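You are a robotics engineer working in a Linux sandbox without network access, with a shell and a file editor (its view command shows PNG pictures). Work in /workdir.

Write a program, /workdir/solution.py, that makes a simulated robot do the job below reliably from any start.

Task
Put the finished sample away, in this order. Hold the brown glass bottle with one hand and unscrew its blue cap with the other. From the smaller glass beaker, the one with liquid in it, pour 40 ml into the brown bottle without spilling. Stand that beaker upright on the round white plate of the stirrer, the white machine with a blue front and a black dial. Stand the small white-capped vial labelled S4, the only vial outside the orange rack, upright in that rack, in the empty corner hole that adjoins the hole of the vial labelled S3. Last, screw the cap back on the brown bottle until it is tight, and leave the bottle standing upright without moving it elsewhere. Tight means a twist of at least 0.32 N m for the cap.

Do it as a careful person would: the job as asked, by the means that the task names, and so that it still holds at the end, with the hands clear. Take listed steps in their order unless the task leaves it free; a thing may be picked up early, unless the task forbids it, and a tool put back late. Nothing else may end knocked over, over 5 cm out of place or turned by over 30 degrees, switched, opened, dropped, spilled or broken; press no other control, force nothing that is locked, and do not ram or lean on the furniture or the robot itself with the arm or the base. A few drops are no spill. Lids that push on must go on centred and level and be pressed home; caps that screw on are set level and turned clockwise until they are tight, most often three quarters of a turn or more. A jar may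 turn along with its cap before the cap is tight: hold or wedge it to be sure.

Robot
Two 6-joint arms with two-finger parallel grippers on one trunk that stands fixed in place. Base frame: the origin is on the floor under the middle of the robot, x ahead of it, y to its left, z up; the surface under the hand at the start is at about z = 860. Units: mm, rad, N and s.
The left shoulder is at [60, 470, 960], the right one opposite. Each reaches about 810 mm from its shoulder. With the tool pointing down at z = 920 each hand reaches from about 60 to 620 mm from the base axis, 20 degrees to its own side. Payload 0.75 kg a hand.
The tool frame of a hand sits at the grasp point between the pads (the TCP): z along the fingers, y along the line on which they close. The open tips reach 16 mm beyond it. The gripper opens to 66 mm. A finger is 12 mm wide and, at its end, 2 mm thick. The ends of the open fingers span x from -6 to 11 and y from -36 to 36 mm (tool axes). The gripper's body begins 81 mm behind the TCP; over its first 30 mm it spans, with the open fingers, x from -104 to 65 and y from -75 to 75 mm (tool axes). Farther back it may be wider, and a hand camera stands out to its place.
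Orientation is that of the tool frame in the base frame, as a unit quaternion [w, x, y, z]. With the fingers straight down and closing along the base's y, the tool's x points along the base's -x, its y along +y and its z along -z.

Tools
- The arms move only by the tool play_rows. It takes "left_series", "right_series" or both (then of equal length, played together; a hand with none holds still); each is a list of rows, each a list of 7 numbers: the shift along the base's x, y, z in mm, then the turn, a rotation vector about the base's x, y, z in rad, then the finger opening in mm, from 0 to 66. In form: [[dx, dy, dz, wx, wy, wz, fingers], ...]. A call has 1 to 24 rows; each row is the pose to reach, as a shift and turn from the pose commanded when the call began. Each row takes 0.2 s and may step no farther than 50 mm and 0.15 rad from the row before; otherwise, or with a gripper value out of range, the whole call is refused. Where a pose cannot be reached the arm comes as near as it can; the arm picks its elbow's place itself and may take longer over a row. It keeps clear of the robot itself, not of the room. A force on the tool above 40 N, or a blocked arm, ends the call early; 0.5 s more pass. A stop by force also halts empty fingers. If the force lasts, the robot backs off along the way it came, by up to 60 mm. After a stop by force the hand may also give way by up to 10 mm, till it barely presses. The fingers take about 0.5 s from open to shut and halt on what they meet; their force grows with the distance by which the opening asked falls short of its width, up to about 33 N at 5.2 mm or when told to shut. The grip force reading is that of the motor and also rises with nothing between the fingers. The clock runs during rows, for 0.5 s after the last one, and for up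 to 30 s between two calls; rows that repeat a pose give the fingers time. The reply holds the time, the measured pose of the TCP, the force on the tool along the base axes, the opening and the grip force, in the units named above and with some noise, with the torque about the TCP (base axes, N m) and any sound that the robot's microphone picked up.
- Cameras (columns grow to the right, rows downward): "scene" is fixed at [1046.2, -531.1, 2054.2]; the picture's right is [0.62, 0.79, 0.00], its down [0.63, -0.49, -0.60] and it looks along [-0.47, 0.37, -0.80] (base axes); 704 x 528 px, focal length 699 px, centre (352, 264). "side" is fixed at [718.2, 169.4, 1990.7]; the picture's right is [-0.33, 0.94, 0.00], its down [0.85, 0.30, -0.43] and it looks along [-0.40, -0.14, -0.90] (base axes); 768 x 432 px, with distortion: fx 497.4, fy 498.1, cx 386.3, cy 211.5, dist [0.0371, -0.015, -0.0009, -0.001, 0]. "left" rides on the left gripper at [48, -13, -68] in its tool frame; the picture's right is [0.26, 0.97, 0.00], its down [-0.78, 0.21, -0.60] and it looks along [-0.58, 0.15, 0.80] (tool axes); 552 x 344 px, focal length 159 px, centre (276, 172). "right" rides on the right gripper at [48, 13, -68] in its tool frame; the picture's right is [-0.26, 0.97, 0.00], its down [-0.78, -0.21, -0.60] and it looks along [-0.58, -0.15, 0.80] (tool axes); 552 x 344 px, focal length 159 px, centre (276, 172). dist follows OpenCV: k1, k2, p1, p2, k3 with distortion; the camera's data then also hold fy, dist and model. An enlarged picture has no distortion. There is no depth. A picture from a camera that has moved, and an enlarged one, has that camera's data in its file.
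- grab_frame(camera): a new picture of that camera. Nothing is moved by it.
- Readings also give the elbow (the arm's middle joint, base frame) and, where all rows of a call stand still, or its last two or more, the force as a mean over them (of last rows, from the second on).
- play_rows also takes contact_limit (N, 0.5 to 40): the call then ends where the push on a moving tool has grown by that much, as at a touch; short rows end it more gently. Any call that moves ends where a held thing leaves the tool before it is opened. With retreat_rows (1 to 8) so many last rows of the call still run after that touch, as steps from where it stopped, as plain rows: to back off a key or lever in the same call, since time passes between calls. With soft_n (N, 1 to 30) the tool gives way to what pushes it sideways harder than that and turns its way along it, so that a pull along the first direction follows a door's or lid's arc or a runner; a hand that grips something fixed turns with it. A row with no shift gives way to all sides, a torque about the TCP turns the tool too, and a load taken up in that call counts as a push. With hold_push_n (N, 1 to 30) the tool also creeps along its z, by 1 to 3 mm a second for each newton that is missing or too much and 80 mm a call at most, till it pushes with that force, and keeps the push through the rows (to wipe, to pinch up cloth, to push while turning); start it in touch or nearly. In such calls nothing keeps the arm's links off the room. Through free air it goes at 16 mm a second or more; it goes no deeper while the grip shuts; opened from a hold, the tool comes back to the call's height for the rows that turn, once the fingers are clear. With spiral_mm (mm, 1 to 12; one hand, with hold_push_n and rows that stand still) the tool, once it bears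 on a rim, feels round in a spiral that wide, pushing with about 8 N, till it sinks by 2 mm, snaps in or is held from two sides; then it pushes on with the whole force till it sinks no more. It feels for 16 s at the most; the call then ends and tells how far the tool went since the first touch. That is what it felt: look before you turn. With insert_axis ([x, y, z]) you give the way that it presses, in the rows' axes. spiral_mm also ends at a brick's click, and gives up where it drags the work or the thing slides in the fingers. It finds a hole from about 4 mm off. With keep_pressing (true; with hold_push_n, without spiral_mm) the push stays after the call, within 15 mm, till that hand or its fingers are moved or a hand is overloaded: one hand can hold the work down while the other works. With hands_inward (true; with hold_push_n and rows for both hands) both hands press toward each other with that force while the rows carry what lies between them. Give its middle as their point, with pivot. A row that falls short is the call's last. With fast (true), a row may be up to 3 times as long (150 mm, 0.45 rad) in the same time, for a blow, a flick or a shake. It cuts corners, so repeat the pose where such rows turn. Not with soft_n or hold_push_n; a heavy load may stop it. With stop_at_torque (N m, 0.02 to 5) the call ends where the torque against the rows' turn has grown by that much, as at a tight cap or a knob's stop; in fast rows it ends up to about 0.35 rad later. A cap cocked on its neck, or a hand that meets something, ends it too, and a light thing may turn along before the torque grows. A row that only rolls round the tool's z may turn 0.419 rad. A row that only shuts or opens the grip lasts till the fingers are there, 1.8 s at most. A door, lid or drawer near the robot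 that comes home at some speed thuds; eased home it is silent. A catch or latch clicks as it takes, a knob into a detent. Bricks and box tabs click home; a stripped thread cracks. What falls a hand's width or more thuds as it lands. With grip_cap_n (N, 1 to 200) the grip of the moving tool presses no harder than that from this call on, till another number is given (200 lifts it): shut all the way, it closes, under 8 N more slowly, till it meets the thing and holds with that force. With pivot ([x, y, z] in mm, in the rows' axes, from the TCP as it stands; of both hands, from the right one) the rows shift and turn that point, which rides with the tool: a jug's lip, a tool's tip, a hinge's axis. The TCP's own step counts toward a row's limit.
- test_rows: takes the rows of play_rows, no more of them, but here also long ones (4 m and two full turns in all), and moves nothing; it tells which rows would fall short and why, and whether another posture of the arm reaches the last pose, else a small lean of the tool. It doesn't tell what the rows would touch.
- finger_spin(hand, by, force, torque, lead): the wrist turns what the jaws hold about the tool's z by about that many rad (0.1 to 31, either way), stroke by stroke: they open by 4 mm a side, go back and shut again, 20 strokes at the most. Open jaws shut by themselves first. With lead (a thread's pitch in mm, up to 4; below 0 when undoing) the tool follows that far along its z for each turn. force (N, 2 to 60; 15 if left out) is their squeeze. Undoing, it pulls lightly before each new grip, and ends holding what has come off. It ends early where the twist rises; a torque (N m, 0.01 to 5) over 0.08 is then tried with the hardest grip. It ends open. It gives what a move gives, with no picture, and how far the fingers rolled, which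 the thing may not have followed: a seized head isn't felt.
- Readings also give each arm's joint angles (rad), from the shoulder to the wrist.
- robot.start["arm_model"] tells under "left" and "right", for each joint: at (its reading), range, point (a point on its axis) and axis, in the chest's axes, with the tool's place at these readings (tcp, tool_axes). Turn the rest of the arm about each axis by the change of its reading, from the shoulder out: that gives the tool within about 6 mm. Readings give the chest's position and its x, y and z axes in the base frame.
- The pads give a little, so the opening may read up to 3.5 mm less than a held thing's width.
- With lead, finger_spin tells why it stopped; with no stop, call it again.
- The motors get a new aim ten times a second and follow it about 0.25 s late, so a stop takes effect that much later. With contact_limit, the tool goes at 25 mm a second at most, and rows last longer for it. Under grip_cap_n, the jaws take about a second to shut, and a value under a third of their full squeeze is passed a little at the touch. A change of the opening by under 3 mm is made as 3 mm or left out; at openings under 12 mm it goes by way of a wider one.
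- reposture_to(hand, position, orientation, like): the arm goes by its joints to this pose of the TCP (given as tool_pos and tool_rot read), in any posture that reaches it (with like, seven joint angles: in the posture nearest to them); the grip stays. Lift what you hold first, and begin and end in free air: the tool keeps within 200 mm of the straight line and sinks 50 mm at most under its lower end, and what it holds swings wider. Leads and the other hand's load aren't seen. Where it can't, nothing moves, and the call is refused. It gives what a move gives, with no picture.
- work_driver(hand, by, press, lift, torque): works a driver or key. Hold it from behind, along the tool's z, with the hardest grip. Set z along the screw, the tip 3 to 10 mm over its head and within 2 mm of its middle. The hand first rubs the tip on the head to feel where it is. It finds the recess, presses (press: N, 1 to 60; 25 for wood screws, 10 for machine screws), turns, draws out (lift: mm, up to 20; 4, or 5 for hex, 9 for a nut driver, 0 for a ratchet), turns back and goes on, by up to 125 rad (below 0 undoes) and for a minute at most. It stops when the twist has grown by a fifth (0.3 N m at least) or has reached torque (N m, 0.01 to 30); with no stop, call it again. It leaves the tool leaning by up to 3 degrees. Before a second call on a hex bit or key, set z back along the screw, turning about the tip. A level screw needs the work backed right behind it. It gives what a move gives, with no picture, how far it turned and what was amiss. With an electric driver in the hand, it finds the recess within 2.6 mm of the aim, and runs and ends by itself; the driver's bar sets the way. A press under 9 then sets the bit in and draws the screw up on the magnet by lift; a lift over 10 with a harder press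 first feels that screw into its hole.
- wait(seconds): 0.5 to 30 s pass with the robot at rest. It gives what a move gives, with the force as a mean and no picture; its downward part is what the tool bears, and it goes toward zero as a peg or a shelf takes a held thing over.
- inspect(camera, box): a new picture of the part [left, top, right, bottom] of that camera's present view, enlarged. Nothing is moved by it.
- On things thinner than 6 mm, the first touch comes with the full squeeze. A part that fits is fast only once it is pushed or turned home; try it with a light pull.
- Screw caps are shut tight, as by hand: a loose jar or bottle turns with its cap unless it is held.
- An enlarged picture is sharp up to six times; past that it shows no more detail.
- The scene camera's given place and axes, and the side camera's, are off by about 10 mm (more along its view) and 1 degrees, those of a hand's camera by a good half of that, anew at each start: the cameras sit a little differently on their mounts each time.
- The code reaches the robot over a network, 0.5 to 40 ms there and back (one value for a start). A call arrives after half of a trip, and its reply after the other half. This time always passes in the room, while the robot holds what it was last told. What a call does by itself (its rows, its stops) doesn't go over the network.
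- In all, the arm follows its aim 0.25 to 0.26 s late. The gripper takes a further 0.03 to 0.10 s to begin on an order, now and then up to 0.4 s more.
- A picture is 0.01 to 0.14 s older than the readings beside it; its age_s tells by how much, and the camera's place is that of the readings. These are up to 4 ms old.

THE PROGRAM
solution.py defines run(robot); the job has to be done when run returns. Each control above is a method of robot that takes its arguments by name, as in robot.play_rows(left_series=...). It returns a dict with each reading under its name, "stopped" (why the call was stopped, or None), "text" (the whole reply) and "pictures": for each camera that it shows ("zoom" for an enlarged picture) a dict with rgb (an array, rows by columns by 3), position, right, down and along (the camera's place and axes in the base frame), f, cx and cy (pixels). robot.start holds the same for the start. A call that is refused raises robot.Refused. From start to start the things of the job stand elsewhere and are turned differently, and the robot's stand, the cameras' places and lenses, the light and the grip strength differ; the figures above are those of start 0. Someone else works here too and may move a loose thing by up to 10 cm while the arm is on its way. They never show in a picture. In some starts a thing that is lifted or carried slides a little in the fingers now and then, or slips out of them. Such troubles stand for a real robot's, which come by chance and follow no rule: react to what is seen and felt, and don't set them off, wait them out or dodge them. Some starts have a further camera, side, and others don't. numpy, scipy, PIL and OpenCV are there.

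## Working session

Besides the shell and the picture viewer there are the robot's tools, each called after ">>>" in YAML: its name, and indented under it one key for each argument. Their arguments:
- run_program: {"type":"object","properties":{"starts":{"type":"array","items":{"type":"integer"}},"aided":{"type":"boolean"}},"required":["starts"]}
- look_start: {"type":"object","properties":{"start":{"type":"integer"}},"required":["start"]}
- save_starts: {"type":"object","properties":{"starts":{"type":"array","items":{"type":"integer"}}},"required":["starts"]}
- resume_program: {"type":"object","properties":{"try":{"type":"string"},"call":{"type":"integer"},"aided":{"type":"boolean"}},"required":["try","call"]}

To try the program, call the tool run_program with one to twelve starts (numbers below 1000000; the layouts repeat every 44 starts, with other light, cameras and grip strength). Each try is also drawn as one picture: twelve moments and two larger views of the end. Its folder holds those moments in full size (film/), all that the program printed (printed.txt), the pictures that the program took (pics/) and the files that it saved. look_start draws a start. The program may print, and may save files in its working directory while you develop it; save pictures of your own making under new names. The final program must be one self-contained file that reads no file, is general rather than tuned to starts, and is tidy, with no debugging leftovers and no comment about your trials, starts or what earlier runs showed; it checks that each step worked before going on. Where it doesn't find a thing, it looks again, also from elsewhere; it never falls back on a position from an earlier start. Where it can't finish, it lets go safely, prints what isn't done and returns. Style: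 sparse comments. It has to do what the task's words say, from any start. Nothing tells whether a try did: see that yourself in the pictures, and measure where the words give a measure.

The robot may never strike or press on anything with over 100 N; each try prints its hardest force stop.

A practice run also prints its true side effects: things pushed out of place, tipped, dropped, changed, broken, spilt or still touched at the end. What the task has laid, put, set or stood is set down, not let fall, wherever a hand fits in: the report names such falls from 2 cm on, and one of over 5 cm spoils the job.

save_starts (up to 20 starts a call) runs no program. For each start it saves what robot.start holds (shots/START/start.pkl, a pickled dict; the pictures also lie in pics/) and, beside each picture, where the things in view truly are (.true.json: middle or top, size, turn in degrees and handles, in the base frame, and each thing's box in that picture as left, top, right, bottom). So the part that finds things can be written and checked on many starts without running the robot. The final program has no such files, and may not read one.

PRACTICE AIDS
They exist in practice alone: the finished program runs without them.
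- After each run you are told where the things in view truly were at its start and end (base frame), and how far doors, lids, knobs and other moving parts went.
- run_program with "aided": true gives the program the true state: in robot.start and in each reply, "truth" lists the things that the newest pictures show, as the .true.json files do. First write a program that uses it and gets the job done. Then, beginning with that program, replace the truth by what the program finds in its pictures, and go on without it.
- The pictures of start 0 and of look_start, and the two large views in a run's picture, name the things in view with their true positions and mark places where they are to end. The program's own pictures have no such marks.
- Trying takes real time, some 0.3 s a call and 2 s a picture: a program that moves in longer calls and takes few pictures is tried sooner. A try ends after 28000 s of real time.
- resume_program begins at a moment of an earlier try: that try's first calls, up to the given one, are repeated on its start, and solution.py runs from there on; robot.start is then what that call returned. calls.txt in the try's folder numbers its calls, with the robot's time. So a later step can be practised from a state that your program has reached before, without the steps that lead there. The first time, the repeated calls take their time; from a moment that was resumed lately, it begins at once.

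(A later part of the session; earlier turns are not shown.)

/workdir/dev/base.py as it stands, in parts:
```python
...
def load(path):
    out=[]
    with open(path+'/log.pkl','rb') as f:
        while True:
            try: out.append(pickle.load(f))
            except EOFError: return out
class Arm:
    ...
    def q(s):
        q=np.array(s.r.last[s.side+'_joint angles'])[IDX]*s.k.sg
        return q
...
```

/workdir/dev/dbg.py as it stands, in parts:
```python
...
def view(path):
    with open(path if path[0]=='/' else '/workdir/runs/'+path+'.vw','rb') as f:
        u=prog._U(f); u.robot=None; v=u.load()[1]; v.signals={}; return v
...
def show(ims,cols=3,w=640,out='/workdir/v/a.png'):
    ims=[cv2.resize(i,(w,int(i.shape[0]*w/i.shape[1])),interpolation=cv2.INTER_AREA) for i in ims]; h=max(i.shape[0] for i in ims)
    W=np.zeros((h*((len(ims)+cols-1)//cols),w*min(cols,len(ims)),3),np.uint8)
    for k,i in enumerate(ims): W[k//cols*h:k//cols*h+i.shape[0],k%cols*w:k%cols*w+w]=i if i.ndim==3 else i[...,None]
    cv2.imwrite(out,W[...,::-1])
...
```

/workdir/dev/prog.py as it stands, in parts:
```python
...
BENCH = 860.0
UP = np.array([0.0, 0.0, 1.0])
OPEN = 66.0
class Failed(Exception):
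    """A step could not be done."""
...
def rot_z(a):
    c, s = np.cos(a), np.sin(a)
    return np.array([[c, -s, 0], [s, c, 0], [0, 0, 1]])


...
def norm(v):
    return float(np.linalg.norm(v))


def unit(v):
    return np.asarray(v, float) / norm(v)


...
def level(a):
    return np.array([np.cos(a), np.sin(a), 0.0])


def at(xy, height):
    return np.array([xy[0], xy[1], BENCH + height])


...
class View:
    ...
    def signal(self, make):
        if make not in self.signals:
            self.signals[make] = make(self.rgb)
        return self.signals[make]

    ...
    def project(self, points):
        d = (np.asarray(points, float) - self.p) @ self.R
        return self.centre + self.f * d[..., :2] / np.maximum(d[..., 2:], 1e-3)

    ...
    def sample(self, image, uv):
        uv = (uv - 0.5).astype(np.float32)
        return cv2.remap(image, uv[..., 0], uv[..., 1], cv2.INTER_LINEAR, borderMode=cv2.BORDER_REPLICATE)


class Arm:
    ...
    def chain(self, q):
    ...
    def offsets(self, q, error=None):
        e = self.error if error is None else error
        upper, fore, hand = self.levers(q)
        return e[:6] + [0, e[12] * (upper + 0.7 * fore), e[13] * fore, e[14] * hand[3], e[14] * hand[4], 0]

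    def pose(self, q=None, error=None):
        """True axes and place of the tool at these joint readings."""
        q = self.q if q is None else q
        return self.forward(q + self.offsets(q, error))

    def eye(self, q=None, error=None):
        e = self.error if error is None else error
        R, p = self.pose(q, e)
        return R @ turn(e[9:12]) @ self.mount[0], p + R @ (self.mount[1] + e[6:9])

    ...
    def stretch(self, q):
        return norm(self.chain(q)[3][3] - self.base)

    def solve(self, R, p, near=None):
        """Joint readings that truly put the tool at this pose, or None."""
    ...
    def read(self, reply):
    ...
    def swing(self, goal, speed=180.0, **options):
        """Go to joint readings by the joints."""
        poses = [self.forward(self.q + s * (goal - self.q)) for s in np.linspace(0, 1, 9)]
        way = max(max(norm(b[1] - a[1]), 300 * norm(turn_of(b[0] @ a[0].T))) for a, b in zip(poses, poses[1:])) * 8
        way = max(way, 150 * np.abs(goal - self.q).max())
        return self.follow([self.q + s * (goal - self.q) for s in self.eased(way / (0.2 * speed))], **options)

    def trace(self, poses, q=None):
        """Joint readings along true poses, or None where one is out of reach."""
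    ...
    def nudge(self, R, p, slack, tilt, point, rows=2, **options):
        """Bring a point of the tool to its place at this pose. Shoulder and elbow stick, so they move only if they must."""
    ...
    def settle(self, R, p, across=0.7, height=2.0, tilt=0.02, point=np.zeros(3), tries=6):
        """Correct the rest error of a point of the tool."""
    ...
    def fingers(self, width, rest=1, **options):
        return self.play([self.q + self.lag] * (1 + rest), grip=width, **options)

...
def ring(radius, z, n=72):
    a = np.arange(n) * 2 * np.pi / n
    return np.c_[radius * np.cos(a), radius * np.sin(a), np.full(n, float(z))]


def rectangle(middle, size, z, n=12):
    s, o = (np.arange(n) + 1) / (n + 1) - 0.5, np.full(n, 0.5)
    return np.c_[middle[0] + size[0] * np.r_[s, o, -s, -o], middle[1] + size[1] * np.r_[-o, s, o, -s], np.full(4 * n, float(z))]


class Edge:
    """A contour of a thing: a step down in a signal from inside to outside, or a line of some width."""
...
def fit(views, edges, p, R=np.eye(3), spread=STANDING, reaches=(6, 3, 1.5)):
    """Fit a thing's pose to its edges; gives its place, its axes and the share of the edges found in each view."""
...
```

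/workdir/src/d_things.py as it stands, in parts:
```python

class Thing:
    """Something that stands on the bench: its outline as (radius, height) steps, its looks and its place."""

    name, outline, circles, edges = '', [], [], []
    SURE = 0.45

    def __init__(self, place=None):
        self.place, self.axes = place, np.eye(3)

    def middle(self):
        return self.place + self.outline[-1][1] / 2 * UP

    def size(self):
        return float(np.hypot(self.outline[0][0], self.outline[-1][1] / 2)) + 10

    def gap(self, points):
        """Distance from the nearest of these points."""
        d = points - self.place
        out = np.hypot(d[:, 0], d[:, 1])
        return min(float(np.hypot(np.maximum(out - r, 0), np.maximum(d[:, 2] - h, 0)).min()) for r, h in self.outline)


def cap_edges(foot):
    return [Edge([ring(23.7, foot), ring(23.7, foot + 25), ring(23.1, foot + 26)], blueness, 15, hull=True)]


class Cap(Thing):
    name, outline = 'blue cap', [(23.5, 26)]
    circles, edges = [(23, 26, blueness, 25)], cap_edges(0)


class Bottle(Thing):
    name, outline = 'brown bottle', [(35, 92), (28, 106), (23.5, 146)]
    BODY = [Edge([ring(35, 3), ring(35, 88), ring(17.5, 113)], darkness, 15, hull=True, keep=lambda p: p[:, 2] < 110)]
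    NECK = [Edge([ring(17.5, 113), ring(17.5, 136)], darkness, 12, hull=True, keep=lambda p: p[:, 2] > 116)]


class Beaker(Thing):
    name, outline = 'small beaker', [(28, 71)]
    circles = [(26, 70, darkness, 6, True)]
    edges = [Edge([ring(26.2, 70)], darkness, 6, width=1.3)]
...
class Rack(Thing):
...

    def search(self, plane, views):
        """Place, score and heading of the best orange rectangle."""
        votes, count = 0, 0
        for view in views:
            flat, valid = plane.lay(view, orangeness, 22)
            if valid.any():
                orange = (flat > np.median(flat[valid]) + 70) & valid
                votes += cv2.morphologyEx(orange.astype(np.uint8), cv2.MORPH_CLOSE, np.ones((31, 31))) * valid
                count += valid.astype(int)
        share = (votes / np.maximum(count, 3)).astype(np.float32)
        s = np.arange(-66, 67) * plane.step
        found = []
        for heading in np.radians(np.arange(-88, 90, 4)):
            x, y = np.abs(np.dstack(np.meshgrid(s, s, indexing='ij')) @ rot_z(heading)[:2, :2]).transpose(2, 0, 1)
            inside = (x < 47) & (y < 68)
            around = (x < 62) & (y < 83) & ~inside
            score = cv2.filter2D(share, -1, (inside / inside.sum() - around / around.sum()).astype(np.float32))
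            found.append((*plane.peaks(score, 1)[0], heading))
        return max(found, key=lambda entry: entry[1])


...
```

```bash
cd /workdir; python3 - <<'E'
s=open('src/d_things.py').read()
search=s[s.index("    def search(self, plane, views):"):]
head='''

class Thing:
    """Something that stands on the bench: its outline as (radius, height) steps, its looks and its place."""

    name, outline, circles, edges = '', [], [], []
    spread = (10, 10, 2, 1e-5, 1e-5, 1e-5)
    likely, certain = 0.45, 0.4

    def __init__(self, place=None):
        self.place, self.axes = place, np.eye(3)

    def middle(self):
        return self.place + self.outline[-1][1] / 2 * UP

    def size(self):
        return float(np.hypot(self.outline[0][0], self.outline[-1][1] / 2)) + 10

    def gap(self, points):
        """Distance from the nearest of these points."""
        d = points - self.place
        out = np.hypot(d[:, 0], d[:, 1])
        return min(float(np.hypot(np.maximum(out - r, 0), np.maximum(d[:, 2] - h, 0)).min()) for r, h in self.outline)

    def search(self, plane, views, taken=()):
        """Look for it all over a plane."""
        for place, score in plane.search(views, self.circles, 8):
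            if score > self.likely and all(other.gap(place[None]) > 0 for other in taken):
                self.place = place
                return True
        return False

    def confirm(self, view, edges=None):
        """Measure its place in a close picture, if it is where it was thought to be."""
        place, axes, share = fit([view], edges or self.edges, at(self.place, 0), self.axes, self.spread, (8, 4, 2, 1.3))
        if share[0] < self.certain or abs(place[2] - BENCH) > 7:
            return False
        self.place, self.axes = place, axes
        return True


def cap_edges(foot):
    return [Edge([ring(23.7, foot), ring(23.7, foot + 25), ring(23.1, foot + 26)], blueness, 15, hull=True)]


class Cap(Thing):
    name, outline = 'blue cap', [(23.5, 26)]
    circles, edges = [(23, 26, blueness, 25)], cap_edges(0)
    SEATED, LOOSE = 116.0, 120.0


class Bottle(Thing):
    name = 'brown bottle'
    MOUTH = 136.0
    BODY = [Edge([ring(35, 3), ring(35, 88), ring(17.5, 113)], darkness, 15, hull=True, keep=lambda p: p[:, 2] < 110)]
    NECK = [Edge([ring(17.5, 113), ring(17.5, MOUTH)], darkness, 12, hull=True, keep=lambda p: p[:, 2] > 116)]
    likely = 0.8

    def __init__(self):
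        super().__init__()
        self.wear_cap(True)

    def wear_cap(self, capped):
        self.outline = [(35, 92), (28, 106), (23.5, 146) if capped else (17.5, self.MOUTH)]
        self.edges = self.BODY + (cap_edges(Cap.SEATED) if capped else self.NECK)
        self.circles = [(35, 88, darkness, 30), (23, 142, blueness, 25) if capped else (35, 2, darkness, 30)]


class Beaker(Thing):
    name, outline = 'small beaker', [(28, 71)]
    RIM, BORE, HEIGHT, FLOOR = 26.2, 24.5, 70.0, 1.5
    ML_PER_MM = np.pi * BORE ** 2 / 1000
    circles = [(26, 70, darkness, 6, True)]
    edges = [Edge([ring(RIM, HEIGHT)], darkness, 6, width=1.3),
             Edge([ring(24.6, 0.3), ring(25.7, 2), ring(25.7, 66)], darkness, 4, width=0.8, hull=True, keep=lambda p: p[:, 2] < 60)]
    likely, certain = 0.38, 0.35

    def content(self, view):
        """Millilitres by the liquid's surface, or None if it does not show."""
        levels = np.arange(3, 62, 0.25)
        uv = view.project(self.place + ring(self.BORE, 0, 90) + levels[:, None, None] * UP)
        out = (np.roll(uv, -1, 1) - np.roll(uv, 1, 1))[..., ::-1] * [1, -1]
        out *= np.sign(((uv - uv.mean(1, keepdims=True)) * out).sum((1, 2), keepdims=True))
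        out *= 0.8 * view.f / view.depth(self.middle()) / np.linalg.norm(out, axis=2, keepdims=True)
        wet = cv2.GaussianBlur(view.signal(wetness), (0, 0), 1.0)
        score = np.tanh((view.sample(wet, uv - out) - view.sample(wet, uv + out)) / 15).mean(1)
        best = score.argmax()
        if score[best] < 0.3:
            return None
        weight = np.maximum(score - 0.6 * score[best], 0) * (np.abs(levels - levels[best]) < 3)
        return float(weight @ levels / weight.sum() - self.FLOOR) * self.ML_PER_MM

    def spout(self, view):
        """Bearing of the spout in a picture from above."""
        bearings, span = np.radians(np.arange(0, 360, 5.0)), np.radians(np.linspace(-12, 12, 9))
        dark = cv2.GaussianBlur(view.signal(darkness), (0, 0), 0.3 * view.f / view.depth(self.place + self.HEIGHT * UP))
        a = bearings[:, None] + span

        def shade(r):
            return view.sample(dark, view.project(self.place + np.dstack([r * np.cos(a), r * np.sin(a), 0 * a + self.HEIGHT])))

        def line(r):
            return np.tanh((shade(r) - (shade(r - 2.2) + shade(r + 2.2)) / 2) / 25).mean(1)

        return bearings[np.argmax(line(self.RIM + 3 - 7.8 * np.abs(span)) - line(self.RIM))]

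    @classmethod
    def tilt_for(cls, content):
        """The tilt at which this much stays in the beaker."""
        x = (np.arange(200) / 100 - 0.995) * cls.BORE
        tilts = np.radians(np.arange(88, 5, -0.25))[:, None]
        depth = np.maximum(cls.HEIGHT - cls.FLOOR - (cls.BORE - x) * np.tan(tilts) + 1.3 / np.cos(tilts), 0)
        return float(np.interp(content, depth @ np.sqrt(cls.BORE ** 2 - x ** 2) * cls.BORE / 50000, tilts[:, 0]))


class Vial(Thing):
    name, outline = 'vial S4', [(15, 60)]
    circles = [(14.7, 60, brightness, 8)]
    edges = [Edge([ring(14.7, 60)], brightness, 5, either=True)]
    likely, certain = 0.65, 0.6


class Plate(Thing):
    name, outline = "stirrer's plate", [(100, 70)]
    circles = [(67, 70, brightness, 6)]
    edges = [Edge([ring(67, 70, 120)], brightness, 3, either=True)]


class Rack(Thing):
    """Its x points to the back, away from the robot."""

    name, outline = 'orange rack', [(83, 65)]
    HOLES = [(x, y) for x in (-21, 21) for y in (-42, 0, 42)]
    TOP, FLOOR = 26.0, 4.0
    edges = [Edge([rectangle((0, 0), (94, 136), TOP, 30)], orangeness, 20)] + [
        Edge([rectangle(hole, (32, 32), 26, 6)], darkness, 6) for hole in HOLES]
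    spread = (10, 10, 2, 1e-5, 1e-5, 0.1)
    likely, certain = 0.3, 0.25

    def hole(self, xy):
        return self.place + self.axes @ [*xy, self.FLOOR]

    def gap(self, points):
        d = np.abs((points - self.place) @ self.axes) - [47, 68, self.TOP]
        vials = [Vial(self.hole(hole)).gap(points) for hole in self.HOLES]
        return min(float(np.linalg.norm(np.maximum(d, 0), axis=1).min()), *vials)

'''
search=search.replace('''    def search(self, plane, views):
        """Place, score and heading of the best orange rectangle."""
''','''    def search(self, plane, views, taken=()):
        """Look for an orange rectangle of its size."""
''').replace("""        return max(found, key=lambda entry: entry[1])
""","""        place, score, heading = max(found, key=lambda entry: entry[1])
        if score > self.likely:
            self.place, self.axes = place, rot_z(heading)
        return score > self.likely
""")
open('src/d_things.py','w').write(head+search)
E
cat > src/e_hand.py <<'E'


class Slipped(Failed):
    """What a hand held has left it."""


def block(xs, ys, zs, step=14):
    grid = np.stack(np.meshgrid(*[np.linspace(a, b, 2 + int(abs(b - a) / step)) for a, b in (xs, ys, zs)]), -1).reshape(-1, 3)
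    return grid[np.any((grid == grid.min(0)) | (grid == grid.max(0)), axis=1)]


class Hand(Arm):
    """An arm with its shape, what it holds, and moves that keep clear of the things around."""

    BODY = np.vstack([block((31, 65), (-30, 30), (-85, -51)), block((-104, -25), (-22, 22), (-125, -81)),
                      block((-22, 22), (-75, 75), (-111, -81)), block((-30, 30), (-30, 30), (-215, -111), 25)])
    FINGER = np.array([(x, y, 16 - d) for d in (0, 7, 14, 22, 30, 40, 52, 65, 80)
                       for x in np.linspace(-1 - 0.36 * min(d, 60), 8.5 + 0.33 * min(d, 65), 3)
                       for y in (0.1 * d, 3 + 0.42 * min(d, 55))])

    def __init__(self, robot, side, things):
        super().__init__(robot, side)
        self.things, self.other = things, None
        self.load, self.seat, self.load_width = None, None, None

    def cloud(self, q, width=None):
        """Points on hand, forearm and load."""
        R, p, _, joints = self.chain(q + self.offsets(q))
        finger = self.FINGER + [0, (self.width if width is None else width) / 2, 0]
        points = [self.BODY, finger, finger * [1, -1, 1]]
        if self.load:
            radius, height = self.load.outline[-1]
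            points.append(self.seat[1] + np.vstack([ring(radius, 0, 12), ring(radius, height, 12)]) @ self.seat[0].T)
        fore = np.linspace(joints[2], joints[3], 8)[:, None] + 32 * np.vstack([np.eye(3), -np.eye(3)])
        return np.vstack([p + np.vstack(points) @ R.T, fore.reshape(-1, 3)])

    def room(self, path, skip=(), width=None):
        """Least distance to the bench, the things on it and the other hand along joint readings."""
        points = np.vstack([self.cloud(q, width) for q in path])
        gaps = [thing.gap(points) for thing in self.things if thing.place is not None and thing is not self.load and thing not in skip]
        other = cKDTree(self.other.cloud(self.other.q)).query(points, distance_upper_bound=60)[0].min()
        return min(*gaps, other - 5, points[:, 2].min() - BENCH + 8, 50)

    def best(self, options, skip=(), width=None):
        """Of (cost, poses, ...) the cheapest, counting lack of room and of reach."""
        found, least = None, np.inf
        for option in sorted(options, key=lambda option: option[0]):
            if option[0] >= least:
                break
            path = self.trace(option[1])
            if path is None:
                continue
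            room = self.room(path, skip, width)
            cost = option[0] + 0.15 * max(0, 20 - room) + 0.04 * max(0, max(map(self.stretch, path)) - 570)
            if room > 3 and cost < least:
                found, least = option, cost
        if found is None:
            raise Failed(f'the {self.side} hand has no room or reach')
        return found[1:]

    def play(self, aims, grip=None, **options):
        stop = super().play(aims, grip, **options)
        if self.load and self.grip == 0 and (self.width < self.load_width - 8 or 'left the' in (stop or '')):
            thing, self.load = self.load, None
            thing.place = at(self.pose()[1], 0)
            raise Slipped(f'the {thing.name} slipped from the {self.side} hand')
        return stop

    def raised(self, q, lift):
        """Joint readings with the tool higher, drawn back as far as its reach needs."""
        R, p = self.pose(q)
        for back in np.arange(0, 200, 20):
            higher = self.solve(R, p + lift * UP - back * level(q[0]), q)
            if higher is not None and self.stretch(higher) < max(575, self.stretch(q) + 2):
                return higher
        return q

    def travel(self, goal, speed=180.0):
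        """Go to joint readings, over whatever is in the way."""
        if goal is None:
            raise Failed(f'the {self.side} hand does not reach so far')
        for _ in range(3):
            wanted = min(30, self.room([self.q]) - 2, self.room([goal]) - 2)
            routes = []
            for first, last in ((0, 0), (60, 0), (0, 60), (60, 60), (130, 60), (60, 130), (130, 130), (200, 200)):
                stops = [self.raised(q, lift) for q, lift in ((self.q, first), (goal, last)) if lift] + [goal]
                path = np.vstack([np.linspace(a, b, 3 + int(12 * np.abs(b - a).max())) for a, b in zip([self.q] + stops, stops)])
                routes.append((self.room(path), stops))
                if routes[-1][0] >= wanted:
                    break
            room, stops = max(routes, key=lambda route: route[0])
            if room < min(wanted, 8):
                raise Failed(f'the {self.side} hand finds no free way')
            if not any(self.swing(q, speed) for q in stops) and np.abs(self.q - goal).max() < 0.1:
                return
        raise Failed(f'the {self.side} arm is held up')

    def go(self, R, p, speed=180.0):
        self.travel(self.solve(R, p), speed)

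    def reach(self, R, p, speed=60.0):
        """A straight move that has to arrive."""
        for _ in range(2):
            if not self.line(R, p, speed) and norm(self.pose()[1] - p) < 12:
                return
        raise Failed(f'the {self.side} hand is held up')

    def shut(self, name, least, most):
        self.fingers(0, rest=2)
        if not least < self.width < most:
            width = self.width
            self.fingers(OPEN)
            raise Failed(f'the fingers shut to {width:.0f} mm on the {name}')

    def take(self, thing, heading, height):
        """Note how a thing that stands at its place sits in the shut fingers, which hold it at this height."""
        R, p = self.pose()
        up = unit(R.T @ UP * [1, 0, 1])
        middle = R.T @ (thing.place + height * UP - p) * [1, 0, 1]
        ahead = R.T @ level(heading)
        ahead = unit(ahead - up * (ahead @ up))
        self.load, self.load_width = thing, self.width
        self.seat = np.column_stack([ahead, np.cross(up, ahead), up]), middle - height * up

    def carried(self):
        """Axes and foot of the load."""
        R, p = self.pose()
        return R @ self.seat[0], p + R @ self.seat[1]

    def carrying(self, axes, foot):
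        """The tool's pose that gives the load these axes and this foot."""
        R = axes @ self.seat[0].T
        return R, foot - R @ self.seat[1]

    def sink(self, axes, foot, rows=5):
        """Lower the load straight; gives how far above its aim it has stayed."""
        self.nudge(*self.carrying(axes, foot), [0.25, 0.25, 1.0], 0.03, self.seat[1], rows)
        return self.carried()[1][2] - foot[2]

    def put(self, heading, foot, opening=OPEN):
        """Set the load down and open the fingers."""
        axes = rot_z(heading)
        self.reach(*self.carrying(axes, foot + 12 * UP))
        self.settle(*self.carrying(axes, foot + 10 * UP), across=2.0, height=3.0, point=self.seat[1], tries=3)
        for depth in (4, 8, 12):
            if self.sink(axes, foot - depth * UP) > 1.8:
                break
        self.let_go(opening)

    def let_go(self, opening=OPEN):
        self.load.place, self.load = self.carried()[1], None
        self.play([self.q + 0.3 * self.lag])
        self.fingers(opening, rest=2)
E
```

```text
(no output)
```

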